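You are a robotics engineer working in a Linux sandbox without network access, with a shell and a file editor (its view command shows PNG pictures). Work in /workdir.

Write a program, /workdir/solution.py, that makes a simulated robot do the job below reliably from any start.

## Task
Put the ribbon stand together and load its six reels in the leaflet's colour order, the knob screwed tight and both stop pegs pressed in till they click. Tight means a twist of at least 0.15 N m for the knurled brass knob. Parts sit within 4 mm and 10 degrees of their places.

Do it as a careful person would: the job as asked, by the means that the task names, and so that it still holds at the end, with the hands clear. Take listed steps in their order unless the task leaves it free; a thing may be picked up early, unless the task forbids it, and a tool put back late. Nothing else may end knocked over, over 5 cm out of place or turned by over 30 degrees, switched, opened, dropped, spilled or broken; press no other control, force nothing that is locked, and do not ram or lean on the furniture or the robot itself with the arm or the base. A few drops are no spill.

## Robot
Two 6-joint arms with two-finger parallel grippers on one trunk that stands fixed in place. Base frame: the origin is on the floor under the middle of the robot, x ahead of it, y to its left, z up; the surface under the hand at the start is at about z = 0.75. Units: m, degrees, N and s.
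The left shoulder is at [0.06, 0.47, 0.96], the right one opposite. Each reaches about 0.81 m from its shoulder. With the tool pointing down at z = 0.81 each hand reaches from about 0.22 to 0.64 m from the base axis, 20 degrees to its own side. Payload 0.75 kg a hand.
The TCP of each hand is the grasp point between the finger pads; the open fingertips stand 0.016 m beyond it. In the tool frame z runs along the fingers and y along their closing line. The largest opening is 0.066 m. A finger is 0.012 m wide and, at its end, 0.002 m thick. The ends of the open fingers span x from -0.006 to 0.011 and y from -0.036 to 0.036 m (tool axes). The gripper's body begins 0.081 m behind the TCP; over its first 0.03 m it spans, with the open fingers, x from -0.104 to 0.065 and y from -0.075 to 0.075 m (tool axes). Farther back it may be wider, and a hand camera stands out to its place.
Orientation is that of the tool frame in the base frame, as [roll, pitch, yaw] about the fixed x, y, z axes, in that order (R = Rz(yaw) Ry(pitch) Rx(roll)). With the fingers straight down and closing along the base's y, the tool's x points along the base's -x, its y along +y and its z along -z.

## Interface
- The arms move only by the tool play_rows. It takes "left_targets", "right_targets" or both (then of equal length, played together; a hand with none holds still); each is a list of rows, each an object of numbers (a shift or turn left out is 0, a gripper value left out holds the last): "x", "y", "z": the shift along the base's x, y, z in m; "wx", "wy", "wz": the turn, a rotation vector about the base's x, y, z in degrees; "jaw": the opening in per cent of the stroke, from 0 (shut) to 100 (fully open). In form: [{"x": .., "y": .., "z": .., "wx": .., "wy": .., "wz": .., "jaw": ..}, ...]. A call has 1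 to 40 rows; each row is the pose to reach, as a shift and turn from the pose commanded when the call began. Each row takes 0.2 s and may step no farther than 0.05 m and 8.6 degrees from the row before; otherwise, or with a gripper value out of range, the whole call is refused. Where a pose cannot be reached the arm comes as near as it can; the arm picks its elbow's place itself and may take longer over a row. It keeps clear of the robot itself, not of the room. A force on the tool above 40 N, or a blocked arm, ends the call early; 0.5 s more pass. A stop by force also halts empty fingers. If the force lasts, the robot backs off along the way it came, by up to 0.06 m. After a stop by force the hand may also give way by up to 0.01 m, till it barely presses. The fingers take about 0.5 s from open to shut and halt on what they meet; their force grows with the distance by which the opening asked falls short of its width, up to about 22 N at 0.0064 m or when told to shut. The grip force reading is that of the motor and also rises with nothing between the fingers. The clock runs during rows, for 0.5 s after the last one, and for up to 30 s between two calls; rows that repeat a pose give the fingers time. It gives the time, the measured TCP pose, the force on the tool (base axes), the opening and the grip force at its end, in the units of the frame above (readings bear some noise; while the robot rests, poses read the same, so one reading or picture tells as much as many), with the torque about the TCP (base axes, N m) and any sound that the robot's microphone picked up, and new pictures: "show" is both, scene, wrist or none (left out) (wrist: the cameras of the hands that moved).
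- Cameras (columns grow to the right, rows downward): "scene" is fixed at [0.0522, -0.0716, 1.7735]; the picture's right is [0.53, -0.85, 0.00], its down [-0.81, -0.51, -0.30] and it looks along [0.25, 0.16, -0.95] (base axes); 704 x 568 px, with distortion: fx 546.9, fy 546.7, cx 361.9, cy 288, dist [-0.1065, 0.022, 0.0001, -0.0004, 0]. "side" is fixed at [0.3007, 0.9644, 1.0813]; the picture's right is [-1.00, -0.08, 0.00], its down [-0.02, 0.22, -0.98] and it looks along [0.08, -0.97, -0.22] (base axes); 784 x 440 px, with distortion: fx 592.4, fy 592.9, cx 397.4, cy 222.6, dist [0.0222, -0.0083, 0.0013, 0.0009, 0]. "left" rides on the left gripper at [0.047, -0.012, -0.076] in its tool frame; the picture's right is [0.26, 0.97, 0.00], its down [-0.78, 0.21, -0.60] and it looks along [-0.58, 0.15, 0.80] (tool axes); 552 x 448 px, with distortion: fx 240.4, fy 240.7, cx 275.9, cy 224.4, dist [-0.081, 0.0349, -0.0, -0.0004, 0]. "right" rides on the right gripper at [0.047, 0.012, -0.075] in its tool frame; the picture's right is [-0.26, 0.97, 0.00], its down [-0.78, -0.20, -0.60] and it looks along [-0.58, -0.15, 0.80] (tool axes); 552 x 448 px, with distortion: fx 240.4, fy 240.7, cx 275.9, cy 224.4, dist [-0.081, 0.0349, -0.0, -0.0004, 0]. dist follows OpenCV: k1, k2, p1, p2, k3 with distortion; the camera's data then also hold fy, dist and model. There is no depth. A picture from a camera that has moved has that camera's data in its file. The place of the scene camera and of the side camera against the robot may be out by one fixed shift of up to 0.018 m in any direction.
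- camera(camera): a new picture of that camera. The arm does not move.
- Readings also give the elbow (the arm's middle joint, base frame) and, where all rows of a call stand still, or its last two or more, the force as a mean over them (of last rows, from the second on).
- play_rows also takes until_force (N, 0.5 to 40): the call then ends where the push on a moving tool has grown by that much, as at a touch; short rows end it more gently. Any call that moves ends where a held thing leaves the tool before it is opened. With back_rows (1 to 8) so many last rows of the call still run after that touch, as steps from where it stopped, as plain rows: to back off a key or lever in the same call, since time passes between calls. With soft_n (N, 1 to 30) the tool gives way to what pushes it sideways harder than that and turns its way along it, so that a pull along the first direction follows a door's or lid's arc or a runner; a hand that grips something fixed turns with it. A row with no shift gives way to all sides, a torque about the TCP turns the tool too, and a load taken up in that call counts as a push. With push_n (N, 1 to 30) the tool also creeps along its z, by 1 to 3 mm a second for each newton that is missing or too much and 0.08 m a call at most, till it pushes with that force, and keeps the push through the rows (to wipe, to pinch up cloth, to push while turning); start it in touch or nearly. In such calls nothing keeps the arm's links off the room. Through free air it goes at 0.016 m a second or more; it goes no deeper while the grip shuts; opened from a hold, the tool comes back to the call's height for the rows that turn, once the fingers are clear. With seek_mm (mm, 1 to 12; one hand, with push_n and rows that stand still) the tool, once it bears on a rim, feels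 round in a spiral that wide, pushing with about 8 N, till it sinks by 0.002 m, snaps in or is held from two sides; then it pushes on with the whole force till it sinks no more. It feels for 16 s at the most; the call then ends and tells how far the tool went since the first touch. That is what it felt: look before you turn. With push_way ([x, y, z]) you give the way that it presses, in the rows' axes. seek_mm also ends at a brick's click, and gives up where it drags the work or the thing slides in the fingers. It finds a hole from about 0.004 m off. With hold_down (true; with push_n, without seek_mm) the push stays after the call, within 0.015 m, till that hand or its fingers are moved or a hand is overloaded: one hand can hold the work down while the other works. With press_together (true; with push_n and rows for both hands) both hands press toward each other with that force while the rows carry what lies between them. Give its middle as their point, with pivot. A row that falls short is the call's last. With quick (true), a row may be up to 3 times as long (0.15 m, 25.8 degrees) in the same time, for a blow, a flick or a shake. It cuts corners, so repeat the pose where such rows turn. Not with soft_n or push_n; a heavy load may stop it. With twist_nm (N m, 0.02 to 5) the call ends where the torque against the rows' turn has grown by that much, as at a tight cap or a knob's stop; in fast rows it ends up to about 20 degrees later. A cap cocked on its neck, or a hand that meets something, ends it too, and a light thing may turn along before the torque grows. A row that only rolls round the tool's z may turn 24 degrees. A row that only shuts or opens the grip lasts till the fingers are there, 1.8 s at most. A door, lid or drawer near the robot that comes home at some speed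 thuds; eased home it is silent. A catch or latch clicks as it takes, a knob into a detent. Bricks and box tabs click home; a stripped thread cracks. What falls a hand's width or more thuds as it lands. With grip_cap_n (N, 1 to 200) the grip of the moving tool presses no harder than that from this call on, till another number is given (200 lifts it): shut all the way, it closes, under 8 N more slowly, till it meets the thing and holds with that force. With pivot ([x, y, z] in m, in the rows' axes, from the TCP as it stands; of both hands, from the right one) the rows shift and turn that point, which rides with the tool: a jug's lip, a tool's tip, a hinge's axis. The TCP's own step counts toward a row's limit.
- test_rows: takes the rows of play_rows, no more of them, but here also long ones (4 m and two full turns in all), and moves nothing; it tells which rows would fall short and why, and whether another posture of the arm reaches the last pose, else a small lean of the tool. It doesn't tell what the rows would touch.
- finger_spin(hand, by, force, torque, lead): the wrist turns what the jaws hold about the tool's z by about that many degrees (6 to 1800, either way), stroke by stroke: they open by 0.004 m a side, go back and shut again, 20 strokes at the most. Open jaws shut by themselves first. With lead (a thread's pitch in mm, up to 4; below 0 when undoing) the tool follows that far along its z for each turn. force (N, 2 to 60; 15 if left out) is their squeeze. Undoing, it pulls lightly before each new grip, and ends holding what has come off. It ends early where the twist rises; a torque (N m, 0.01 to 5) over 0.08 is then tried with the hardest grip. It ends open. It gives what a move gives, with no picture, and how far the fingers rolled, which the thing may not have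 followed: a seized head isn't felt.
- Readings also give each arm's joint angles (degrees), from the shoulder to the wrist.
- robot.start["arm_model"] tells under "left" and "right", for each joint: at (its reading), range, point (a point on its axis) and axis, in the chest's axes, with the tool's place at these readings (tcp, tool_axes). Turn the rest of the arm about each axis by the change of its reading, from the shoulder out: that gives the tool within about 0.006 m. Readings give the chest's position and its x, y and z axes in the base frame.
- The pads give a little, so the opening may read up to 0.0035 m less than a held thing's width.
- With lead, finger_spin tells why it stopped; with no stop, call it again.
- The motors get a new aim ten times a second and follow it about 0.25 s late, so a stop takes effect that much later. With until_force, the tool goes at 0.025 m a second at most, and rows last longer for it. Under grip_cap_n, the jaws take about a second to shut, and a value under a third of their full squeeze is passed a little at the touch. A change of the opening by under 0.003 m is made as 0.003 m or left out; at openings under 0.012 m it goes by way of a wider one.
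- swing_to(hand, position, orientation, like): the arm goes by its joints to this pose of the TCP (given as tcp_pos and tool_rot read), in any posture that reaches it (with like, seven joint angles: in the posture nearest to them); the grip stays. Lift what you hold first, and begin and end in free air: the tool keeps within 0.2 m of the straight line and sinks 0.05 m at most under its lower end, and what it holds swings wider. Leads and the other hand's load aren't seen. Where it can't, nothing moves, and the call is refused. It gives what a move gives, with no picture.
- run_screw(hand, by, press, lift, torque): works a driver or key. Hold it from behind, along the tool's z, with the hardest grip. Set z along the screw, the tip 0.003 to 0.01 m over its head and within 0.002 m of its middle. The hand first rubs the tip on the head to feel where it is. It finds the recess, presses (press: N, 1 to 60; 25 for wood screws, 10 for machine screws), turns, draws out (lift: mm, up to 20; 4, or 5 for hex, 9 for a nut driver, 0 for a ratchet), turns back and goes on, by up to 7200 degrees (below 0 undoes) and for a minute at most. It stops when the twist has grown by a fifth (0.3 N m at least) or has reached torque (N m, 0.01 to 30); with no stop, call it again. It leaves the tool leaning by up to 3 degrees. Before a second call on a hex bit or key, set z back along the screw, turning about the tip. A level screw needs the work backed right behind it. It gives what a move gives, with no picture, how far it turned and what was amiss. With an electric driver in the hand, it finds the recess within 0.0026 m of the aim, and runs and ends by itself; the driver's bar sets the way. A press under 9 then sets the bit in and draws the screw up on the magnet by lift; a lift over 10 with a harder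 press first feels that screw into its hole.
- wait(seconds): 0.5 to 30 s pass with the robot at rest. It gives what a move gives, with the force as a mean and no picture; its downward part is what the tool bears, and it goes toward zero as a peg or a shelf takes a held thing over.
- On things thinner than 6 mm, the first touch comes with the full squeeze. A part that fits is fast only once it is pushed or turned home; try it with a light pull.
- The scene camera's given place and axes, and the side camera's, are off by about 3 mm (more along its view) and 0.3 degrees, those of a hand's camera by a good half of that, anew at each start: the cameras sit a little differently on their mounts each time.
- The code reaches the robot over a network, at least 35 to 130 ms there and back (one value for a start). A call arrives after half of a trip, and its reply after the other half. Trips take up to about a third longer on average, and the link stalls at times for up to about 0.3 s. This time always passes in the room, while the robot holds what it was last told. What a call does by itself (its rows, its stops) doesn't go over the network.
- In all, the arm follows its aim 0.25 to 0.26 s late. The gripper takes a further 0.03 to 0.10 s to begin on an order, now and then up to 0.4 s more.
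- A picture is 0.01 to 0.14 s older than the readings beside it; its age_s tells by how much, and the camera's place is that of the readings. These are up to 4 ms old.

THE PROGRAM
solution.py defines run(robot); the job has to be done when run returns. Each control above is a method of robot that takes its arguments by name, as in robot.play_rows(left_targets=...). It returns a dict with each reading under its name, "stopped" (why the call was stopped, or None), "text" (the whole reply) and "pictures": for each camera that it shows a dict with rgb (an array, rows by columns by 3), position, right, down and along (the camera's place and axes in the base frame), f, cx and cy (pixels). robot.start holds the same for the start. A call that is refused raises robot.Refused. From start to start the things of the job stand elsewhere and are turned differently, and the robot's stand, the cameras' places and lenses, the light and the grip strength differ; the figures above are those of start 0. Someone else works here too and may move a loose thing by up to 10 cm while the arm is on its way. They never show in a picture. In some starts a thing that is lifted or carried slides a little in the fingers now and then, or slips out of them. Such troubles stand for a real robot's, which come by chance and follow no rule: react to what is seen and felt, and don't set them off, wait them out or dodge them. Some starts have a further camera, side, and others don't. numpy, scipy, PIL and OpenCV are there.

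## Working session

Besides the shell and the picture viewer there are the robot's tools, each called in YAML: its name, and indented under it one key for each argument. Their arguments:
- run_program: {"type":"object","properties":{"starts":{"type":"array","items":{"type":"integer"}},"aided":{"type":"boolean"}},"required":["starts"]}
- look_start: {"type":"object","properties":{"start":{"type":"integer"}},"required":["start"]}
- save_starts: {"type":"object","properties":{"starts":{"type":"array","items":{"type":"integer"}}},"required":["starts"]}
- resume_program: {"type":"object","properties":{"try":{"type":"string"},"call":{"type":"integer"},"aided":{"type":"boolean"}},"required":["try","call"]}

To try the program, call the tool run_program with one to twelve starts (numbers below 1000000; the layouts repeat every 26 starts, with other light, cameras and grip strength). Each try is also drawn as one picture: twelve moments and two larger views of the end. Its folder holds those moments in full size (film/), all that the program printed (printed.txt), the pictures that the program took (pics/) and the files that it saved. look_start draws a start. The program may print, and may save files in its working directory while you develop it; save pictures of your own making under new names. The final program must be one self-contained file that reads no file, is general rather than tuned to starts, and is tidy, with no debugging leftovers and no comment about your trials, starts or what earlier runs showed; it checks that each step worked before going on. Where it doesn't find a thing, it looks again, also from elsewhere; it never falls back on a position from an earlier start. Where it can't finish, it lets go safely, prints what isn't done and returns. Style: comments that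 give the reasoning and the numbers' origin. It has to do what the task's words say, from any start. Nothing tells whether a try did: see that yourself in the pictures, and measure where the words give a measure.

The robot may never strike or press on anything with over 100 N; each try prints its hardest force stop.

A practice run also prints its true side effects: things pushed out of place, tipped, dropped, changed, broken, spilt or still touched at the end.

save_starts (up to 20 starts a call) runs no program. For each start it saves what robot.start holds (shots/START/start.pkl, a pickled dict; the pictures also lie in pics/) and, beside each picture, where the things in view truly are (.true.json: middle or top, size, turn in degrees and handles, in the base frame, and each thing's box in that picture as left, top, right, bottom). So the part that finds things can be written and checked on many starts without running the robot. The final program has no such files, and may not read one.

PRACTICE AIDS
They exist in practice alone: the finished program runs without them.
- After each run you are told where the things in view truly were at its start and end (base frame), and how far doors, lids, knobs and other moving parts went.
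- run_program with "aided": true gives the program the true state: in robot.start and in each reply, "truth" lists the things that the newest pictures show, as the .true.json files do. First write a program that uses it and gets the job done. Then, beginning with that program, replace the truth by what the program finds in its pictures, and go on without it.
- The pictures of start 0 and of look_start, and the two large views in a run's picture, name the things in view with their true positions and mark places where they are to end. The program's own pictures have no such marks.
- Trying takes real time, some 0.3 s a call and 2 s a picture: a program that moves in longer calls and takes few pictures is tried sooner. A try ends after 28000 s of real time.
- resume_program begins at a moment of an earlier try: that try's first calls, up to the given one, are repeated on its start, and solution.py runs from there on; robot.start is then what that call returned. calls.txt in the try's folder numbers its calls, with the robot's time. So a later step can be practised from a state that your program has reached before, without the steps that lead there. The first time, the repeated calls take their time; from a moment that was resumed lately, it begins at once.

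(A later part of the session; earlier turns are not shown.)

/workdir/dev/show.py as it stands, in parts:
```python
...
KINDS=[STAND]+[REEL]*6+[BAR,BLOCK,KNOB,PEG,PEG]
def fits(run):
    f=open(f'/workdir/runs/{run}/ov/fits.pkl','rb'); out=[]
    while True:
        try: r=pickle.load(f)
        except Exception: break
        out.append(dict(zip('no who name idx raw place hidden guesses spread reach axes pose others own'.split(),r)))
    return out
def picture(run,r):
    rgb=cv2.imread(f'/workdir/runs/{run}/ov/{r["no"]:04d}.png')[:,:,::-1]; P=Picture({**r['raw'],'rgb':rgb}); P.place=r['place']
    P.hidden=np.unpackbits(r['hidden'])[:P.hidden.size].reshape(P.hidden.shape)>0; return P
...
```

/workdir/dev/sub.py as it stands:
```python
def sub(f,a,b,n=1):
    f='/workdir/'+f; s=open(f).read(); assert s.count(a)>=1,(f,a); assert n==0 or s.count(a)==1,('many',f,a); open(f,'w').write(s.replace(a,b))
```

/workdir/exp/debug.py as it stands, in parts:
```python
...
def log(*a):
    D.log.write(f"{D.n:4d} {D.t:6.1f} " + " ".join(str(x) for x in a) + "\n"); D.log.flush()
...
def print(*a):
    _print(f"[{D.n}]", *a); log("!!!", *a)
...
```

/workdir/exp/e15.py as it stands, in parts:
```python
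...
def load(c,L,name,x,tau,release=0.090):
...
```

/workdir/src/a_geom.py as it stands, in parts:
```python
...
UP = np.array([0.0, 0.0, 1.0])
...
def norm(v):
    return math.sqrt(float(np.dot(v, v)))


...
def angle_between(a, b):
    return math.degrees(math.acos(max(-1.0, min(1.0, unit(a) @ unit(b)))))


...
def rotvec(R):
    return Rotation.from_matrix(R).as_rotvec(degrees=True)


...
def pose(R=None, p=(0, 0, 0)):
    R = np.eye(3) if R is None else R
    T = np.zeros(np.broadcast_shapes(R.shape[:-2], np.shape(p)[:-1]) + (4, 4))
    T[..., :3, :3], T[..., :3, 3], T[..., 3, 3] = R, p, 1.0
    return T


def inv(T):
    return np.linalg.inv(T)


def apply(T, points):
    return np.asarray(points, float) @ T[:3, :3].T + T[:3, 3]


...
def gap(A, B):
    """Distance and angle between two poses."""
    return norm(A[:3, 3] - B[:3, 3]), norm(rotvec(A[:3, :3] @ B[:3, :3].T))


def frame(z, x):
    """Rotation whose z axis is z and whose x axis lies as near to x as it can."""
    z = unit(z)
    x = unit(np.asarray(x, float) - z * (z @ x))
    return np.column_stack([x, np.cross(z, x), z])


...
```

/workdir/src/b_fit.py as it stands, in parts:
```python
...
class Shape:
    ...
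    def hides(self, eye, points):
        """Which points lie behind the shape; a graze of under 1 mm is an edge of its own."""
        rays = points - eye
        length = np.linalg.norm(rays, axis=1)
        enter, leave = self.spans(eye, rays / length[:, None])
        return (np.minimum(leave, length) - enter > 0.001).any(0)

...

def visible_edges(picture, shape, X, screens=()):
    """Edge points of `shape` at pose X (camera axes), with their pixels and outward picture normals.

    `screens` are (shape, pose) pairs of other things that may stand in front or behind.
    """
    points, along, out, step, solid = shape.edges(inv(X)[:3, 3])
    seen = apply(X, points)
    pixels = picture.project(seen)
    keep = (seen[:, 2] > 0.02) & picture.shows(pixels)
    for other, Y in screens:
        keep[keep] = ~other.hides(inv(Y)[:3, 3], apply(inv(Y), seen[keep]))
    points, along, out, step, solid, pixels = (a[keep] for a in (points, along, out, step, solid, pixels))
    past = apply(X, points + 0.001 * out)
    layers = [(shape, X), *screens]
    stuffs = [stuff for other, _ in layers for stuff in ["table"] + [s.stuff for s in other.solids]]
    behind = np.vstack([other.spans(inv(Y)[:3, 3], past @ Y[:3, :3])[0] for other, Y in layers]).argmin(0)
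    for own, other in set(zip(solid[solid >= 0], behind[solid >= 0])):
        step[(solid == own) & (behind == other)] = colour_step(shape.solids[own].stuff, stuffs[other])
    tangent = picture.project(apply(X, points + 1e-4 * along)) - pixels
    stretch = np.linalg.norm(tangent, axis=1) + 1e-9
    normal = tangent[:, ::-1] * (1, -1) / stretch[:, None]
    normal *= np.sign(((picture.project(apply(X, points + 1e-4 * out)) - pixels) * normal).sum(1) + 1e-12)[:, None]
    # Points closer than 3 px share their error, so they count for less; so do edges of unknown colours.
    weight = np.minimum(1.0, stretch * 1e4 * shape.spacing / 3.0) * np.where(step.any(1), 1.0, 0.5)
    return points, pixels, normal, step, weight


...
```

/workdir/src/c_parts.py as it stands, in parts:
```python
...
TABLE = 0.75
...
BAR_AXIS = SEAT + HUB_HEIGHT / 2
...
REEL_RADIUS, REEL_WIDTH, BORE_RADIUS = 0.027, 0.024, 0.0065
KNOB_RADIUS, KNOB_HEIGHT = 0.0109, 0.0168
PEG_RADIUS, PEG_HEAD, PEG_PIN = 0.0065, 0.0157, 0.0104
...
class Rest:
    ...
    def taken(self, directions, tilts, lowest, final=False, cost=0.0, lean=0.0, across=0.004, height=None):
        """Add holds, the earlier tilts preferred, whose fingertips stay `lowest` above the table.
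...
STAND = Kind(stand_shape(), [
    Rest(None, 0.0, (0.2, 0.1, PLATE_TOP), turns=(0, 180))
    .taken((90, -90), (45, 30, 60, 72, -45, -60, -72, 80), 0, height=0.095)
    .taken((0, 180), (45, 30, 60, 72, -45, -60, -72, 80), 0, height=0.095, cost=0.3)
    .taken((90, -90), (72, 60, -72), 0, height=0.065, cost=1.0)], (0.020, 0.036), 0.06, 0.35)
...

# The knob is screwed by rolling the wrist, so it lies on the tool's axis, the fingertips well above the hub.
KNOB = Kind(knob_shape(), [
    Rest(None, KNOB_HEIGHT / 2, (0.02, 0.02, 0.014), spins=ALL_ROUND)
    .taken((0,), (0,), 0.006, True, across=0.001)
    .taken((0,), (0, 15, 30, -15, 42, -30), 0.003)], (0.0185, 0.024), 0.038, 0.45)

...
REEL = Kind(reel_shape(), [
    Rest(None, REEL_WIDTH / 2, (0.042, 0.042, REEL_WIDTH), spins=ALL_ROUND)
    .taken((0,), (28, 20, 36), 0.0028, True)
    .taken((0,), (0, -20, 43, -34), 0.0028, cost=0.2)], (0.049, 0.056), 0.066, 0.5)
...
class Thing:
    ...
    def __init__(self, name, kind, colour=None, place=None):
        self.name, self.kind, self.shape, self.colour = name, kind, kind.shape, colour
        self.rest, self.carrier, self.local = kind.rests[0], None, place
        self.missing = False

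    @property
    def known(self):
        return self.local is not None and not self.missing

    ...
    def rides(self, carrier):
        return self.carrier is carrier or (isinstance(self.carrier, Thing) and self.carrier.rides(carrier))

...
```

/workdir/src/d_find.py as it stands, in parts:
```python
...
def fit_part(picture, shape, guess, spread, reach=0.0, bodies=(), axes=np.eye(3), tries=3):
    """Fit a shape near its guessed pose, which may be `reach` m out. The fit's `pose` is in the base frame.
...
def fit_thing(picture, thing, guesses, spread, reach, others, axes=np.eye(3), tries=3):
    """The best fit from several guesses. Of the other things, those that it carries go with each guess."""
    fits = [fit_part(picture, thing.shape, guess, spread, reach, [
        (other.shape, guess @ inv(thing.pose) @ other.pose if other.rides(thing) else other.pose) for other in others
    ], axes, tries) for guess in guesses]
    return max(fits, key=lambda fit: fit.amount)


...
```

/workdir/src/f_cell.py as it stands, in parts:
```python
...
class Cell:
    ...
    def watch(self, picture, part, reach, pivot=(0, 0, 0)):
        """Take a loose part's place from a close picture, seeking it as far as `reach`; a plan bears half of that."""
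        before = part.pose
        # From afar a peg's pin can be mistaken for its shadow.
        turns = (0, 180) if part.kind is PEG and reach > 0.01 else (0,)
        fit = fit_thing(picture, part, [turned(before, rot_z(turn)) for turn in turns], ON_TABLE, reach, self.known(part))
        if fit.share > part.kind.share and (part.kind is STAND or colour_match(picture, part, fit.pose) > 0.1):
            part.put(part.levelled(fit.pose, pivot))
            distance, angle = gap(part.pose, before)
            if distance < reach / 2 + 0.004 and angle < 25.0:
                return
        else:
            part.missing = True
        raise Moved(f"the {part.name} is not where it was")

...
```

```bash
cd /workdir; sed -n 98,200p runs/031_start24/log.txt | cut -c1-170 | grep -v "travel\|fit measure"
```

```text
  83  172.1 === STEP knob cpu 50
  86  177.9 survey []
  86  177.9 PICK knob left tilt 0 cost 0.1 at [409.8  61.9 758.5] final True
  89  184.1     fit watch knob pic 89 share 1.00 n 42 off [0.2 1.3 5.4] [ 0.6  0.5 -0. ]
  94  189.0   settle True 5 [ 0.1  0.4 -0. ] 0.2 q [50.3 47.8 64.6 -2.7 67.5 -8.3]
  95  189.0     fit watch knob pic 95 share 0.98 n 50 off [-0.3  0.5  0.9] [ 0.  -0.2  0. ]
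  98  192.1   settle True 3 [ 0.1 -0.4  0.2] 0.1 q [50.3 50.5 65.3 -2.8 64.1 -8.1]
  99  193.7   jaw (0.0, 4) 0.022
 100  195.9   >> play_rows ['stopped in row 6 (left hand): the held thing left the tool; the commanded pose is now the measured one']
 101  196.7 !!! knob: the left arm was stopped: stopped in row 6 (left hand): the held thing left the tool; the commanded pose is now the measured one
 101  196.7 === STEP knob cpu 50
 104  203.0     find knob True [404.2  60.2 758.4] 0 pic 104
 104  203.0 survey []
 104  203.0 PICK knob left tilt 0 cost 0.8 at [404.2  60.2 758.4] final True
 107  209.3     fit watch knob pic 107 share 0.96 n 39 off [-0.4  0.7  5.3] [ 0.4  0.7 -0. ]
 110  212.4   settle True 3 [0.1 0.  1.2] 0.1 q [50.9 47.1 65.6 -2.7 67.   7.5]
 111  212.4     fit watch knob pic 111 share 1.00 n 51 off [-0.3  0.3  1. ] [-0.  -0.1  0. ]
 114  215.6   settle True 3 [-0.  -0.5  0.5] 0.2 q [51.  49.8 66.5 -2.9 63.3  7.7]
 115  217.1   jaw (0.0, 4) 0.022
 117  219.3   held knob 0.022 [ 0.1 -0.3  1.4] [-0.8  0.3  0. ]
 119  223.3     fit watch stand pic 119 share 0.94 n 208 off [-1.3  0.1  0.1] [0.1 0.1 0.2]
 119  223.3   sight knob [  0.7   1.  179.3] z[-0.4 -1.4 57.3] x[ -0.2 -57.3  -1.4] TRUE [  1.3  -0.5 176. ] y-58 t1
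 121  225.1     fit watch stand pic 121 share 0.96 n 247 off [-0.4  0.2 -0.2] [ 0.2  0.1 -0. ]
 121  225.1   sight knob [ 21.9   1.5 158.1] z[-0.3 -0.9 57.3] x[  0.1 -57.3  -0.9] TRUE [ 21.9   0.3 155. ] y-58 t2
 123  227.1     fit watch stand pic 123 share 0.96 n 242 off [0.3 0.6 0. ] [0.1 0.1 0. ]
 123  227.1   sight knob [-23.2   1.9 160.4] z[ 0.3 -0.9 57.3] x[  0.4 -57.3  -0.9] TRUE [-22.4   0.6 158. ] y-58 t2
 128  231.6   settle True 5 [-0.3  0.1  0.3] 0.1 q [ 24.3  12.2 102.1  -0.9  62.8   0.3]
 129  233.2   advance lag [-0.6 -0.1  3.8] F [-4.  -1.9 15. ]
 130  234.6   roll q6 -40 lag -0.6 tq 0.07 F [-2.3 -1.2  7.1] w 0.022 [425.8 306.2 913.6]
 131  235.9   roll q6 -80 lag -0.4 tq 0.02 F [-3.6 -0.9 12.6] w 0.022 [426.5 306.6 912.7]
 132  237.3   roll q6 -120 lag -0.2 tq 0.04 F [-0.5 -2.7  9.4] w 0.0223 [426.9 306.2 912.5]
 133  238.8   roll q6 -160 lag -0.1 tq 0.06 F [-2.2 -1.2 17.9] w 0.0223 [427.3 305.5 911.7]
 135  239.6     fit watch stand pic 135 share 0.76 n 212 off [ 1.7  0.2 -0.4] [ 0.3 -0.6 -0.3]
 135  239.6   sight knob [  1.2  -1.8 148.1] z[ 1.2  6.8 56.9] x[-20.   53.4  -6. ] TRUE [ -0.   0. 145.] y143 t0
 137  241.1     fit watch stand pic 137 share 0.75 n 209 off [1.5 1.  0.1] [ 0.3 -0.6  0.1]
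 137  241.1   sight knob [  1.1  -2.  148.5] z[ 1.   7.2 56.8] x[-19.3  53.6  -6.4] TRUE [ -0.   0. 145.] y142 t0
 139  243.6   jaw (0.033,) 0.0332
 142  248.7   roll q6 165 lag 0.3 tq 0.0 F [-0.6  1.3 -1.6] w 0.0332 [427.6 305.2 912.2]
 143  248.7     fit regrip knob pic 143 share 0.89 n 28 off [ 2.1 -1.2  3.6] [ 0.2 -0.9 -0. ]
 147  252.1   settle True 4 [ 0.  -0.5 -0. ] 0.2 q [ 25.3  14.9  99.7  -2.6  65.2 166.4]
 148  253.5   jaw (0.0,) 0.0217
 149  255.1   roll q6 127 lag -0.4 tq 0.01 F [-3.6  0.3 14.7] w 0.0214 [427.6 302.1 910.6]
 150  256.4   roll q6 87 lag -0.8 tq 0.04 F [-3.8  0.8 13.8] w 0.0217 [427.1 301.9 910.7]
 151  257.8   roll q6 47 lag -0.5 tq 0.04 F [-1.8  0.3 14.8] w 0.0214 [427.1 303.2 910.8]
 152  259.1   roll q6 8 lag -0.8 tq 0.08 F [-0.8  0.8 12.6] w 0.0214 [427.1 304.5 910.8]
 153  260.5   roll q6 -33 lag -0.6 tq 0.06 F [-2.6  2.5 13.5] w 0.0214 [427.6 305.8 910.3]
 154  261.9   roll q6 -73 lag -0.2 tq 0.03 F [-1.9  2.7 15. ] w 0.0214 [428.4 306.6 909.8]
 155  263.6   roll q6 -113 lag -0.1 tq 0.01 F [-3.4  3.3 16. ] w 0.0214 [429.  306.3 909.3]
 156  265.0   roll q6 -153 lag -0.3 tq 0.04 F [ 0.9  0.7 10.6] w 0.0214 [429.1 304.8 909.2]
 157  265.7   roll q6 -159 lag -1.0 tq 0.08 F [ 1.5  0.4 13.4] w 0.0214 [429.2 304.4 909.2]
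 159  267.9   jaw (0.033,) 0.0325
 162  273.1   roll q6 165 lag 0.4 tq 0.02 F [-0.2  1.  -2.2] w 0.0325 [429.2 304.1 909.5]
 163  273.1     fit regrip knob pic 163 share 0.96 n 32 off [ 0.9 -0.5  1. ] [ 0.3 -0.1 -0. ]
 165  274.8   settle True 2 [-0.3  0.2 -0.2] 0.2 q [ 25.3  14.9  99.7  -2.8  65.  164.3]
 166  276.1   jaw (0.0,) 0.0217
 167  277.5   roll q6 125 lag -0.5 tq 0.04 F [-4.3  0.7 15.5] w 0.0214 [428.  302.2 909.3]
 168  279.1   roll q6 85 lag -0.4 tq 0.06 F [-9.   3.  10.4] w 0.0214 [427.1 302.2 909.4]
 169  280.8   roll q6 45 lag -0.3 tq 0.04 F [-5.6  1.6  8.2] w 0.0214 [427.  302.9 909.6]
 170  282.2   roll q6 5 lag -0.5 tq 0.05 F [-3.7  2.5 13.1] w 0.0214 [427.6 304.  909.4]
 171  283.6   roll q6 -35 lag -0.6 tq 0.08 F [-2.8  3.  12.9] w 0.0214 [428.6 305.5 909.2]
 172  284.9   roll q6 -75 lag -0.6 tq 0.04 F [-5.8  4.  12.3] w 0.0214 [428.6 306.2 908.5]
 173  286.3   roll q6 -115 lag -0.2 tq 0.01 F [-1.5  1.6 14.1] w 0.0214 [429.1 305.8 908. ]
 174  288.0   roll q6 -155 lag -0.4 tq 0.04 F [-4.3  2.6 15.4] w 0.0214 [429.5 304.5 907.5]
 176  290.2   jaw (0.033,) 0.0325
 179  295.2   roll q6 165 lag 0.3 tq 0.04 F [ 0.1 -0.1 -0.5] w 0.0325 [429.9 304.3 908.2]
 180  295.2     fit regrip knob pic 180 share 0.96 n 32 off [ 0.3 -0.1  0.3] [ 0.2  0.2 -0. ]
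 184  298.6   settle True 4 [ 0.1 -0.  -0.2] 0.3 q [ 25.4  15.   99.6  -3.   64.9 165. ]
 185  299.9   jaw (0.0,) 0.022
 186  301.3   roll q6 126 lag -0.6 tq 0.06 F [-3.6 -1.6 18.6] w 0.0214 [428.7 301.2 909.3]
 187  302.7   roll q6 86 lag -0.6 tq 0.04 F [-7.7  1.8 10.7] w 0.0214 [427.  301.3 909.1]
 188  304.0   roll q6 46 lag -0.6 tq 0.08 F [-10.4   3.1  10.3] w 0.0214 [427.1 302.2 909.4]
 189  305.5   roll q6 6 lag -0.8 tq 0.07 F [-4.   2.2 14.6] w 0.0214 [428.1 303.8 909.4]
 190  306.9   roll q6 -34 lag -0.5 tq 0.06 F [-0.4  1.6 17.3] w 0.0214 [429.  305.6 908.8]
 191  308.2   roll q6 -74 lag -0.7 tq 0.06 F [-4.8  5.6  9.6] w 0.0214 [429.1 306.4 908.2]
 192  309.6   roll q6 -115 lag -0.0 tq 0.01 F [-2.   2.5 14.4] w 0.0214 [430.  306.2 907.6]
 193  311.0   roll q6 -154 lag -0.5 tq 0.1 F [-0.2  1.1 16. ] w 0.0214 [430.4 304.5 907.2]
 194  311.9   roll q6 -160 lag -0.4 tq 0.01 F [-6.2  2.5 10.3] w 0.0214 [430.4 304.2 907.1]
 196  314.0   jaw (0.033,) 0.0335
 199  319.2   roll q6 165 lag 0.4 tq 0.03 F [ 4.5 -1.   1. ] w 0.0335 [430.4 304.  907.6]
 200  319.2     fit regrip knob pic 200 share 0.91 n 30 off [ 0.6 -0.4  0.3] [ 0.3 -0.  -0. ]
 204  322.5   settle True 4 [ 0.2 -0.1 -0.5] 0.3 q [ 25.4  15.2  99.5  -3.   64.8 164.4]
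 205  323.9   jaw (0.0,) 0.0217
 206  325.2   roll q6 126 lag -0.9 tq 0.08 F [-6.5 -1.2 12. ] w 0.0205 [428.7 298.6 907.2]
 207  326.8   roll q6 85 lag -0.8 tq 0.16 F [-8.8 -0.4 15.1] w 0.0201 [427.5 297.6 907.1]
 208  327.8   roll q6 82 lag -0.8 tq 0.1 F [-6.2 -0.4 15.9] w 0.0201 [427.4 297.6 907. ]
 209  328.7   roll q6 79 lag -0.7 tq 0.11 F [-5.4 -2.2 11.4] w 0.0201 [427.3 297.6 906.9]
 210  329.7   roll q6 76 lag -0.7 tq 0.14 F [-5.4 -1.6 16.3] w 0.0201 [427.1 297.7 906.8]
 211  330.7   roll q6 73 lag -0.6 tq 0.13 F [-6.2 -1.  16.4] w 0.0198 [427.1 297.8 906.7]
 212  331.6   roll q6 70 lag -0.8 tq 0.14 F [-8.  -0.4 14.1] w 0.0198 [426.7 298.  906.6]
 214  333.8   jaw (0.033,) 0.0329
 215  335.3   roll q6 164 lag 0.6 tq 0.0 F [-2.   0.8 -2.6] w 0.0329 [426.7 298.2 906.5]
 216  335.3     fit regrip knob pic 216 share 1.00 n 28 off [ 1.7 -2.2 -0.4] [ 0.4 -0.2  0. ]
```

```bash
cd /workdir/dev; cat > an_knob.py <<'EOF'
from show import *
import re
def truths(run):
    out={}
    for l in open(f'/workdir/runs/{run}/log.txt'):
        m=re.match(r'\s*(\d+)\s+\S+\s+sight (knob|cross bar|\w+ reel) .*TRUE \[([^\]]*)\] y(\S+) t(\d+)',l)
        if m: out[int(m[1])]=(m[2],np.array(m[3].split(),float)/1000,int(m[5]))
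    return out
if __name__=='__main__':
  for name in ('cross bar','knob'):
    rows=[]
    for run in sorted(p.split('/')[-1] for p in glob.glob('/workdir/runs/03[01]_*')):
        F=fits(run); T=truths(run); rr=[]
        for no,(n,t,tilt) in T.items():
            if n!=name or tilt>4 or t[2]<0.15: continue
            a=[r for r in F if r['no']==no and r['name']==name]; s=[r for r in F if r['no']==no and r['name']=='stand']
            if not a or not s: continue
            a,s=a[-1],s[-1]; ic=inv(a['place'])
            want=apply(ic@s['pose'],t); got=(ic@a['pose'])[:3,3]
            A=frame(got,(1,0,0)); rr.append(np.append(A.T@(got-want)*1000,norm(got)*1000))
        if rr: print(name,run,len(rr),np.round(np.mean(rr,0),1),np.round(np.std(rr,0),1)); rows+=rr
    print(name,'ALL',np.round(np.mean(rows,0),2))
EOF
python3 an_knob.py; python3 show.py 4 3 auto 031_24:95,163 031_13:$(grep -m1 "fit regrip" ../runs/031_start13/log.txt | awk '{print $1}')
```

```text
cross bar 030_start10 3 [  0.1   0.1  -2.4 102.2] [0.2 0.8 0.7 0.3]
cross bar 030_start13 12 [  0.4   0.8  -2.3 103.3] [0.5 0.2 1.4 1. ]
cross bar 030_start24 3 [  0.3  -0.2  -2.3 101.4] [0.2 0.5 0.6 0.2]
cross bar 031_start0 3 [  0.5   0.5  -1.5 102.5] [0.3 0.6 1.1 0.2]
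cross bar 031_start10 3 [ -0.5   0.6  -1.2 100.5] [0.2 0.4 0.4 0.3]
cross bar 031_start13 3 [  0.7   1.1  -2.1 102.7] [0.6 0.4 1.  0.3]
cross bar 031_start24 3 [  0.3   0.7  -1.8 101.1] [0.2 0.4 1.  0.3]
cross bar ALL [  0.29   0.6   -2.05 102.38]
knob 031_start0 3 [ -0.    0.7  -2.4 105.3] [0.4 0.4 0.1 0.1]
knob 031_start10 8 [  0.   -0.1  -3.5 101.1] [0.5 0.8 0.4 1.9]
knob 031_start13 3 [ -0.6   0.2  -2.6 104.5] [0.7 1.  0.6 0.3]
knob 031_start24 3 [ -0.2   0.1  -3.3 103.7] [0.3 0.2 0.4 0.2]
knob ALL [ -0.15   0.12  -3.11 102.91]
```

View /workdir/v/a.png

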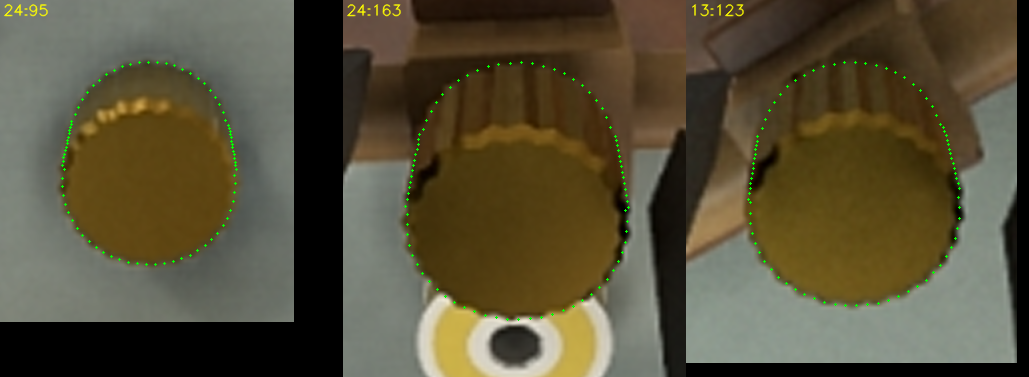

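```bash
cd /workdir/dev; cat > an_z.py <<'EOF'
from show import *
for run in sorted(p.split('/')[-1] for p in glob.glob('/workdir/runs/03[01]_*')):
    F=fits(run); d={}
    for r in F:
        if r['who']!='watch' or r['raw'].get('f',0)>400: continue
        K=KINDS[r['idx']]; tilt=angle_between(r['place'][:3,2],-UP)
        key=('reel' if K is REEL else r['name'])+(' top' if K is STAND and tilt<45 and r['place'][2,3]>0.96 else '')
        d.setdefault(key,[]).append((r['pose'][2,3]-TABLE-K.rests[0].pose[2,3])*1000)
    print(run,{k:(len(v),round(float(np.median(v[:6])),1)) for k,v in d.items()})
EOF
python3 an_z.py; python3 - <<'EOF'
import json,glob
f=sorted(glob.glob('/workdir/shots/0/pics/*scene*.true.json'))[0]
for t in json.load(open(f)) if isinstance(json.load(open(f)),list) else json.load(open(f)).get('things'): print({k:v for k,v in t.items() if k not in('box',)})
EOF
```

```text
030_start10 {'stand': (2, -0.9), 'cross bar': (2, 1.2), 'stand top': (4, 0.2)}
030_start13 {'cross bar': (2, 0.3), 'stand top': (13, -0.8)}
030_start24 {'stand': (2, 0.3), 'cross bar': (2, 1.8), 'stand top': (4, 0.5)}
031_start0 {'stand': (42, 0.3), 'cross bar': (2, -0.3), 'stand top': (11, 0.5), 'knob': (4, 4.8), 'reel': (8, 1.5)}
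031_start10 {'stand': (4, -0.6), 'cross bar': (2, 1.4), 'stand top': (18, 0.4), 'knob': (6, 3.0)}
031_start13 {'cross bar': (2, 0.2), 'stand top': (20, -0.4), 'knob': (4, 4.2), 'reel': (10, 2.1), 'stand': (17, 1.4)}
031_start24 {'stand': (31, 2.7), 'cross bar': (2, 1.8), 'stand top': (23, 0.6), 'knob': (4, 5.9), 'reel': (8, 3.1)}
{'name': 'ribbon stand base', 'centre': [0.495, 0.116, 0.82], 'size': [0.2, 0.1, 0.141], 'yaw': 77.0, 'tilt': 0, 'foot_top_z': [0.75, 0.891]}
{'name': 'cross bar', 'centre': [0.269, 0.06, 0.758], 'size': [0.226, 0.02, 0.016], 'yaw': -83.0, 'tilt': 0, 'foot_top_z': [0.75, 0.766]}
{'name': 'purple ribbon reel', 'centre': [0.266, 0.238, 0.762], 'size': [0.054, 0.054, 0.024], 'yaw': 24.0, 'tilt': 0, 'foot_top_z': [0.75, 0.774]}
{'name': 'blue ribbon reel', 'centre': [0.328, 0.352, 0.762], 'size': [0.054, 0.054, 0.024], 'yaw': -144.0, 'tilt': 0, 'foot_top_z': [0.75, 0.774]}
{'name': 'green ribbon reel', 'centre': [0.439, -0.048, 0.762], 'size': [0.054, 0.054, 0.024], 'yaw': 98.0, 'tilt': 0, 'foot_top_z': [0.75, 0.774]}
{'name': 'yellow ribbon reel', 'centre': [0.426, 0.286, 0.762], 'size': [0.054, 0.054, 0.024], 'yaw': 48.0, 'tilt': 0, 'foot_top_z': [0.75, 0.774]}
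{'name': 'pink ribbon reel', 'centre': [0.285, -0.155, 0.762], 'size': [0.054, 0.054, 0.024], 'yaw': -135.0, 'tilt': 0, 'foot_top_z': [0.75, 0.774]}
{'name': 'red ribbon reel', 'centre': [0.614, -0.18, 0.762], 'size': [0.054, 0.054, 0.024], 'yaw': -173.0, 'tilt': 0, 'foot_top_z': [0.75, 0.774]}
{'name': 'knurled brass knob', 'centre': [0.338, -0.075, 0.758], 'size': [0.023, 0.023, 0.017], 'yaw': 79.0, 'tilt': 0, 'foot_top_z': [0.75, 0.767]}
{'name': 'stop peg', 'centre': [0.378, 0.145, 0.756], 'size': [0.013, 0.013, 0.027], 'yaw': -35.0, 'tilt': 90, 'foot_top_z': [0.75, 0.763]}
{'name': 'stop peg', 'centre': [0.427, -0.214, 0.756], 'size': [0.013, 0.013, 0.027], 'yaw': 11.0, 'tilt': 90, 'foot_top_z': [0.75, 0.763]}
{'name': 'peg block', 'centre': [0.35, 0.025, 0.758], 'size': [0.08, 0.03, 0.016], 'yaw': -90.0, 'tilt': 0, 'foot_top_z': [0.75, 0.766]}
{'name': 'spacer strip', 'centre': [0.37, -0.35, 0.754], 'size': [0.019, 0.11, 0.009], 'yaw': -88.0, 'tilt': 0, 'foot_top_z': [0.75, 0.759]}
{'name': 'spacer strip', 'centre': [0.37, -0.403, 0.754], 'size': [0.019, 0.11, 0.009], 'yaw': -91.0, 'tilt': 0, 'foot_top_z': [0.75, 0.759]}
{'name': 'ribbon stand leaflet', 'centre': [0.707, 0.097, 0.883], 'size': [0.42, 0.193, 0.265], 'yaw': -91.0, 'tilt': 0, 'foot_top_z': [0.75, 1.015]}
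{'name': 'purple album page', 'centre': [0.545, -0.34, 0.77], 'size': [0.125, 0.115, 0.012], 'yaw': -89.0, 'tilt': 0, 'foot_top_z': [0.764, 0.776]}
```

```bash
cd /workdir; grep -n "STEP\|!!!" runs/031_start13/log.txt | cut -c1-150 | tail -32; grep -n "STEP blue" -A28 runs/031_start13/log.txt | grep -v "travel\|jaw\|measure_hold" | cut -c1-180 | head -60
```

```text
54:  28   68.3 === STEP cross bar cpu 46
83:  59  141.9 === STEP knob cpu 48
234: 263  410.8 !!! knob: the stand is not where it was
235: 263  410.8 === STEP knob cpu 51
256: 291  450.7 !!! knob: the left arm was stopped: stopped (left hand): the held thing left the tool; the commanded pose is now the measured one
258: 294  454.8 === STEP knob cpu 53
419: 520  676.9 !!! knob: the left arm was stopped: stopped (left hand): the held thing left the tool; the commanded pose is now the measured one
421: 523  681.0 === STEP knob cpu 55
485: 608  769.4 === STEP green reel cpu 56
505: 632  806.5 !!! green reel: the stand is not where it was
506: 634  809.5 === STEP green reel cpu 58
544: 666  854.3 === STEP yellow reel cpu 59
552: 674  866.5 !!! yellow reel: the yellow reel is not where it was
554: 677  870.9 === STEP yellow reel cpu 60
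590: 725  956.1 !!! yellow reel: the stand is not where it was
591: 727  958.9 === STEP yellow reel cpu 62
624: 751 1002.9 === STEP blue reel cpu 64
656: 784 1047.4 !!! blue reel: the blue reel does not go on
657: 786 1050.2 === STEP blue reel cpu 65
667: 799 1076.1 !!! blue reel: the stand can't be brought within reach of both hands
668: 799 1076.1 === STEP blue reel cpu 67
670: 800 1076.1 !!! blue reel: the stand can't be brought within reach of both hands
671: 800 1076.1 === STEP blue reel cpu 68
673: 801 1076.1 !!! blue reel: the stand can't be brought within reach of both hands
674: 801 1076.1 === STEP blue reel cpu 69
676: 802 1076.1 !!! blue reel: the stand can't be brought within reach of both hands
677: 802 1076.1 === STEP blue reel cpu 70
679: 803 1076.1 !!! blue reel: the stand can't be brought within reach of both hands
680: 803 1076.1 === STEP blue reel cpu 71
682: 804 1076.1 !!! blue reel: the stand can't be brought within reach of both hands
683: 804 1076.1 !!! gave up at: blue reel
684: 804 1076.1 !!! Not done: blue reel, pink reel, purple reel, red reel, first stop peg, second stop peg
624: 751 1002.9 === STEP blue reel cpu 64
626- 754 1011.1 survey []
627- 754 1011.1 PICK blue reel left tilt 36 cost 0.5 at [520.  442.8 762. ] final True
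629- 756 1015.0     fit watch blue reel pic 756 share 0.94 n 136 off [-3.  -1.   1.3] [-0.1 -0.4  0. ]
630- 761 1020.5   settle True 5 [0.3 0.  0.2] 0.2 q [ 21.3  37.8  94.7 -41.5  58.5 118.2]
631- 762 1020.5     fit watch blue reel pic 762 share 0.90 n 142 off [-0.2 -0.1  0.1] [-0.1 -0.4  0. ]
632- 765 1024.0   settle True 3 [0.1 0.  0.4] 0.2 q [ 19.1  40.7  95.  -43.6  55.  119.6]
635- 768 1027.9   held blue reel 0.0512 [-0.1 -0.  -0.8] [ 0.3 -0.1 -0.2]
638- 771 1035.3     fit watch stand pic 771 share 0.87 n 157 off [0.2 3.2 2.7] [ 1.5 -0.4  0.2]
639- 771 1035.3     fit sight_end cross bar pic 771 share 0.35 n 25 off [-1.  -0.5  0.9] [ 0.  -0.   0.9]
640- 771 1035.3   sight blue reel [-162.3    0.1  115.4] z[-57.3   0.    0.9] x[ -0.7  28.4 -49.7] TRUE [-161.     3.3  120. ] y90 t89
641- 776 1040.9   settle True 5 [ 0.1  0.2 -0.3] 0.3 q [ 5.1 52.7 59.2 58.9 85.5 27.2]
643- 777 1040.9     fit watch stand pic 777 share 0.89 n 132 off [2.8 6.1 1.1] [ 2.4 -0.9 -0.2]
644- 777 1040.9     fit sight_end cross bar pic 777 share 0.46 n 29 off [-4.4  3.2  0.5] [ 0.1 -0.  -1.8]
645- 777 1040.9   sight blue reel [-131.1    1.3  116.7] z[-57.3  -0.3   0.1] x[ -0.2  28.8 -49.6] TRUE [-131.     2.3  128. ] y90 t90
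646- 779 1043.0   settle True 2 [-0.1 -0.2 -0.2] 0.4 q [ 5.1 52.  59.2 58.5 85.9 27.8]
648- 780 1043.0     fit watch stand pic 780 share 0.82 n 119 off [ 5.5  4.7 -1.7] [ 1.5 -3.  -0.1]
649- 780 1043.0     fit sight_end cross bar pic 780 share 0.41 n 22 off [-1.   2.1 -0.7] [-0.   0.   0.4]
650- 780 1043.0   sight blue reel [-129.9    4.1  120.2] z[-57.3  -0.3   0.4] x[ -0.5  28.6 -49.6] TRUE [-131.2    0.9  134. ] y90 t90
651- 782 1045.1   settle True 2 [ 0.   0.2 -0. ] 0.2 q [ 4.6 51.6 59.5 58.5 86.8 27.5]
--
657: 786 1050.2 === STEP blue reel cpu 65
659- 789 1056.6     find stand True [491.8 142.1 747.9] 0 pic 789
660- 789 1056.6 survey []
661- 789 1056.6 PUT blue reel [590. 500. 762.] 60
666- 799 1076.1 survey []
667- 799 1076.1 !!! blue reel: the stand can't be brought within reach of both hands
668: 799 1076.1 === STEP blue reel cpu 67
669- 800 1076.1 survey []
670- 800 1076.1 !!! blue reel: the stand can't be brought within reach of both hands
671: 800 1076.1 === STEP blue reel cpu 68
672- 801 1076.1 survey []
673- 801 1076.1 !!! blue reel: the stand can't be brought within reach of both hands
674: 801 1076.1 === STEP blue reel cpu 69
675- 802 1076.1 survey []
676- 802 1076.1 !!! blue reel: the stand can't be brought within reach of both hands
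677: 802 1076.1 === STEP blue reel cpu 70
678- 803 1076.1 survey []
679- 803 1076.1 !!! blue reel: the stand can't be brought within reach of both hands
680: 803 1076.1 === STEP blue reel cpu 71
681- 804 1076.1 survey []
682- 804 1076.1 !!! blue reel: the stand can't be brought within reach of both hands
683- 804 1076.1 !!! gave up at: blue reel
684- 804 1076.1 !!! Not done: blue reel, pink reel, purple reel, red reel, first stop peg, second stop peg
```

```bash
cd /workdir; cat > /tmp/e1.py <<'EOF'
import sys; sys.path.insert(0,'/workdir/dev')
from sub import sub
sub('src/b_fit.py','''def visible_edges(picture, shape, X, screens=()):''','''class Group(Shape):
    """Shapes that are fixed to one another, each given with its pose."""

    def __init__(self, bodies):
        super().__init__()
        self.bodies = bodies
        self.solids = [solid for shape, _ in bodies for solid in shape.solids]
        self.size = max(shape.size + norm(T[:3, 3]) for shape, T in bodies)

    def spans(self, eye, rays):
        spans = np.concatenate([np.array(shape.spans(apply(inv(T), eye), rays @ T[:3, :3]))[:, k > 0:]
                                for k, (shape, T) in enumerate(self.bodies)], axis=1)
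        return spans[0], spans[1]

    def edges(self, eye):
        columns, first = [], 0
        for shape, T in self.bodies:
            points, along, out, step, solid = shape.edges(apply(inv(T), eye))
            points, keep = apply(T, points), np.ones(len(points), bool)
            for other, Y in self.bodies:
                if Y is not T:
                    keep[keep] = ~other.hides(apply(inv(Y), eye), apply(inv(Y), points[keep]))
            solid = np.where(solid < 0, -1, solid + first)
            columns.append([c[keep] for c in (points, along @ T[:3, :3].T, out @ T[:3, :3].T, step, solid)])
            first += len(shape.solids)
        return [np.concatenate(column) for column in zip(*columns)]


def visible_edges(picture, shape, X, screens=()):''')
sub('src/d_find.py','''    """The best fit from several guesses. Of the other things, those that it carries go with each guess."""
    fits = [fit_part(picture, thing.shape, guess, spread, reach, [
        (other.shape, guess @ inv(thing.pose) @ other.pose if other.rides(thing) else other.pose) for other in others
    ], axes, tries) for guess in guesses]
''','''    """The best fit from several guesses. What it carries goes with each guess; what is `firm` there is fitted with it."""
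    firm = [other for other in others if other.rides(thing) and other.firm]
    shape = thing.shape
    if firm:
        shape = Group([(part.shape, inv(thing.pose) @ part.pose) for part in (thing, *firm)])
    fits = [fit_part(picture, shape, guess, spread, reach, [
        (other.shape, guess @ inv(thing.pose) @ other.pose if other.rides(thing) else other.pose)
        for other in others if other not in firm], axes, tries) for guess in guesses]
''')
sub('src/c_parts.py','KNOB_RADIUS, KNOB_HEIGHT = 0.0109, 0.0168','KNOB_RADIUS, KNOB_HEIGHT = 0.0112, 0.017')
sub('src/c_parts.py','''        self.missing = False

    @property
    def known''','''        self.missing = False
        self.firm = False       # it has its final place on the stand, and that has been measured

    @property
    def known''')
sub('src/c_parts.py','''# The knob is screwed by rolling the wrist, so it lies on the tool's axis, the fingertips well above the hub.''','''# The knob is screwed by rolling the wrist, so it is taken upright, the fingertips well above the hub.''')
sub('src/c_parts.py','''.taken((0,), (0,), 0.006, True, across=0.001)''','''.taken((0,), (0,), 0.006, True)''')
sub('src/c_parts.py','''(0.0185, 0.024), 0.038, 0.45)''','''(0.0185, 0.024), 0.042, 0.45)''')
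sub('src/f_cell.py','''            distance, angle = gap(part.pose, before)
            if distance < reach / 2 + 0.004 and angle < 25.0:''','''            if norm(apply(part.pose, pivot) - apply(before, pivot)) < reach / 2 + 0.004 and gap(part.pose, before)[1] < 25.0:''')
EOF
python3 /tmp/e1.py; cd dev; cat > an_grp.py <<'EOF'
from show import *
import re
# refit the stand as a group in the reel pictures, and compare the held reel's place with the truth
def truths(run):
    out={}
    for l in open(f'/workdir/runs/{run}/log.txt'):
        m=re.match(r'\s*(\d+)\s+\S+\s+(?:sight|on stand) (\w+ reel) .*TRUE \[([^\]]*)\]',l)
        if m: out[int(m[1])]=(m[2],np.array(m[3].split(),float)/1000)
    return out
for run in sys.argv[1:]:
    F=fits(run); T=truths(run); placed={}; last=None
    for no,(name,t) in T.items():
        if last and last[0]!=name: placed[last[0]]=last[1]
        last=(name,t)
        s=[r for r in F if r['no']==no and r['name']=='stand']; a=[r for r in F if r['no']==no and r['name']==name]
        if not s or not a: continue
        s,a=s[0],a[0]; P=picture(run,s); own=s['own']
        B=[(STAND.shape,np.eye(4))]+[(KINDS[i].shape,inv(own)@W) for i,W,rides in s['others'] if rides and KINDS[i] is not REEL]
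        B+=[(REEL.shape,pose(frame((np.sign(p[0]),0,0),-UP),(p[0],p[1],BAR_AXIS-.0005))) for n,p in placed.items()]
        scr=[(REEL.shape,a['pose'])]
        t0=time.time(); f=fit_part(P,Group(B),s['guesses'][0],s['spread'],s['reach'],scr); dt=time.time()-t0
        print(no,name,f'{f.share:.2f} {f.amount:.0f}','group',np.round(((inv(f.pose)@a['pose'])[:3,3]-t)*1000,1),np.round(rotvec(f.pose[:3,:3]@own[:3,:3].T),1),'alone',np.round(((inv(s['pose'])@a['pose'])[:3,3]-t)*1000,1),f'{dt:.2f}')
EOF
python3 an_grp.py 031_start24 031_start13 | cut -c1-130
```

```text
448 green reel 0.92 227 group [-1.4  0.2  0.3] [ 0.   0.1 -0.1] alone [-2.9  0.6  0.3] 0.14
452 green reel 0.93 219 group [-0.3 -0.3  0. ] [-0.   0.1 -0.1] alone [-0.6  0.2  0.2] 0.07
455 green reel 0.89 288 group [-0.6 -0.1  0.4] [ 0.2  0.  -0.3] alone [-1.4  0.2  0.6] 0.07
460 green reel 0.92 190 group [-0.5 -0.2  0.8] [ 0.3 -0.1 -0. ] alone [-0.8  0.2  0.9] 0.07
462 green reel 0.81 178 group [-0.   0.4  0.1] [ 0.3  0.  -0.1] alone [-1.4 -4.   0.4] 0.09
464 green reel 0.79 168 group [-0.6  0.  -0. ] [-0.  -0.   0.2] alone [ 0.2  0.5 -1.1] 0.09
465 green reel 0.80 169 group [-0.4  0.  -0.1] [-0.  -0.  -0.1] alone [-0.2 -0.5  0.5] 0.09
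485 yellow reel 0.94 252 group [ 1.8 -0.7  1.3] [ 0.2 -0.5  0.2] alone [ 3.9 -0.1  0.8] 0.15
491 yellow reel 0.93 255 group [ 2.4 -0.6  0. ] [ 0.6 -0.6  0. ] alone [ 2.6 -0.3  0.2] 0.08
494 yellow reel 0.83 307 group [ 0.2 -0.3  1.2] [ 0.  -0.3  0.2] alone [2.8 0.1 1.8] 0.09
499 yellow reel 0.89 172 group [ 1.9 -0.6  1.2] [ 0.1 -0.5  0. ] alone [ 2.4 -0.1 -0.2] 0.08
501 yellow reel 0.76 186 group [0.6 0.4 0. ] [ 0.3 -0.3  0.1] alone [1.  0.9 0.3] 0.11
503 yellow reel 0.76 182 group [ 0.5 -0.5 -0.1] [ 0.4 -0.3  0.3] alone [ 0.  -0.   1.3] 0.11
504 yellow reel 0.73 174 group [ 0.2 -0.6  0.7] [ 0.2 -0.3  0.3] alone [-0.1  0.9  1.2] 0.11
524 blue reel 0.85 230 group [ 0.5  0.6 -0.8] [-0.6  0.3 -0.2] alone [-5.5  1.4 -1.2] 0.17
538 blue reel 0.84 220 group [ 0.5 -0.2  0.2] [-0.6  0.3 -0. ] alone [-4.3  0.6  0.4] 0.17
542 blue reel 0.89 207 group [0.5 0.5 1. ] [ 0.1 -0.  -0. ] alone [-2.4  1.2 -0.3] 0.09
545 blue reel 0.79 239 group [-0.1 -0.2  1.6] [ 0.3 -0.  -0.1] alone [-2.2 -1.9 -1. ] 0.09
550 blue reel 0.91 176 group [-1.6  0.2  1.5] [0.2 0.1 0.1] alone [-0.7  0.3 -1. ] 0.09
552 blue reel 0.73 174 group [-0.4  0.5  0.4] [ 0.5  0.1 -0. ] alone [-3.  -1.1 -1.3] 0.09
554 blue reel 0.69 154 group [-0.7 -0.   0.3] [ 0.3  0.1 -0.5] alone [1.3 2.5 1.1] 0.13
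555 blue reel 0.68 151 group [-0.8  0.1  1.5] [ 0.4  0.1 -0.4] alone [-3.   0.6 -0.6] 0.13
575 pink reel 0.84 239 group [ 1.3 -0.4  1.2] [ 0.2 -0.5  0.2] alone [3.5 0.1 0.7] 0.19
581 pink reel 0.88 232 group [ 0.4 -0.4  0.3] [0.8 0.  0.6] alone [ 5.2  0.3 -0.4] 0.11
584 pink reel 0.63 194 group [1.5 0.5 1.4] [-0.1  0.  -0.2] alone [2.  1.7 1.4] 0.11
589 pink reel 0.82 165 group [1.9 0.1 1.8] [ 0.3 -0.3  0.5] alone [ 3.1 -0.5 -3.2] 0.11
611 pink reel 0.76 148 group [ 1.9 -0.5  1. ] [ 0.2 -0.3  0.2] alone [ 4.7 -2.3 -5. ] 0.10
626 green reel 0.83 236 group [-1.5 -0.9  1.7] [-0.1 -0.2  0.2] alone [-1.3 -0.5 -4.6] 0.13
640 green reel 0.82 247 group [-1.  -0.6  1.8] [-0.4 -0.1 -0.4] alone [-1.  -0.2 -5.5] 0.13
648 green reel 0.88 267 group [-2.9 -0.4  0.5] [ 0.2 -0.5  0.2] alone [-3.  -0.4  0.5] 0.07
651 green reel 0.89 272 group [-3.   0.1 -0.1] [ 0.2 -0.5  0. ] alone [-3.1  0.1 -0.1] 0.07
654 green reel 0.71 290 group [-0.7 -0.2  0.6] [-0.7 -0.6 -0.4] alone [-3.4 -1.2  1.2] 0.08
659 green reel 0.72 213 group [-1.8 -0.8  1. ] [-0.3  0.   0.4] alone [-3.2 -1.1  0.4] 0.07
661 green reel 0.71 202 group [-0.5 -0.4 -0.2] [-0.4 -0.7  0. ] alone [-0.3 -1.1  0.6] 0.10
663 green reel 0.75 210 group [-0.3 -0.8 -0. ] [-0.6 -0.7  0.2] alone [-3.3 -1.6 -3.5] 0.11
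665 green reel 0.71 227 group [ 0.1 -0.3  0.1] [ 0.2 -0.3  0.9] alone [-3.3 -2.6 -3.5] 0.11
721 yellow reel 0.87 249 group [1.3 0.4 1.2] [-0.2  0.1  0.8] alone [ -1.    0.3 -10.8] 0.17
733 yellow reel 0.79 235 group [ 2.5 -0.3 -2.9] [-1.   0.3 -0.4] alone [-0.  -0.   1.3] 0.17
737 yellow reel 0.89 257 group [1.8 0.5 0.2] [-0.5 -0.3  0.1] alone [ 2.2  0.3 -0.1] 0.09
740 yellow reel 0.82 317 group [-0.4 -0.2 -0.1] [-0.3 -0.2  0.1] alone [1.8 0.3 0.7] 0.13
745 yellow reel 0.84 199 group [ 0.   0.2 -0.1] [-0.3 -0.2 -0.1] alone [1.1 0.1 0.6] 0.08
747 yellow reel 0.81 303 group [ 0.2 -0.2  0. ] [-0.3 -0.4 -0. ] alone [ 0.7 -0.3  0.2] 0.12
749 yellow reel 0.81 301 group [ 0.5  0.7 -0.1] [-0.3 -0.3  0.1] alone [1.5 0.8 0.1] 0.12
750 yellow reel 0.80 296 group [ 0.5  0.7 -0.1] [-0.3 -0.3 -0.1] alone [1.2 0.6 0.3] 0.12
771 blue reel 0.83 271 group [-2.2 -1.3  1.9] [-0.  -0.2  0.2] alone [-1.1 -3.1 -6.1] 0.17
777 blue reel 0.56 172 group [-2.  -1.3 -4.2] [ 1.1 -0.6  0.1] alone [  0.1  -3.1 -12. ] 0.10
780 blue reel 0.51 155 group [ -0.3  -0.3 -12.2] [ 1.3 -2.1  0. ] alone [  0.3   0.4 -16. ] 0.10
783 blue reel 0.47 143 group [  4.9   1.3 -13.8] [-0.4 -1.9  0.2] alone [  5.9   1.8 -11. ] 0.10
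```

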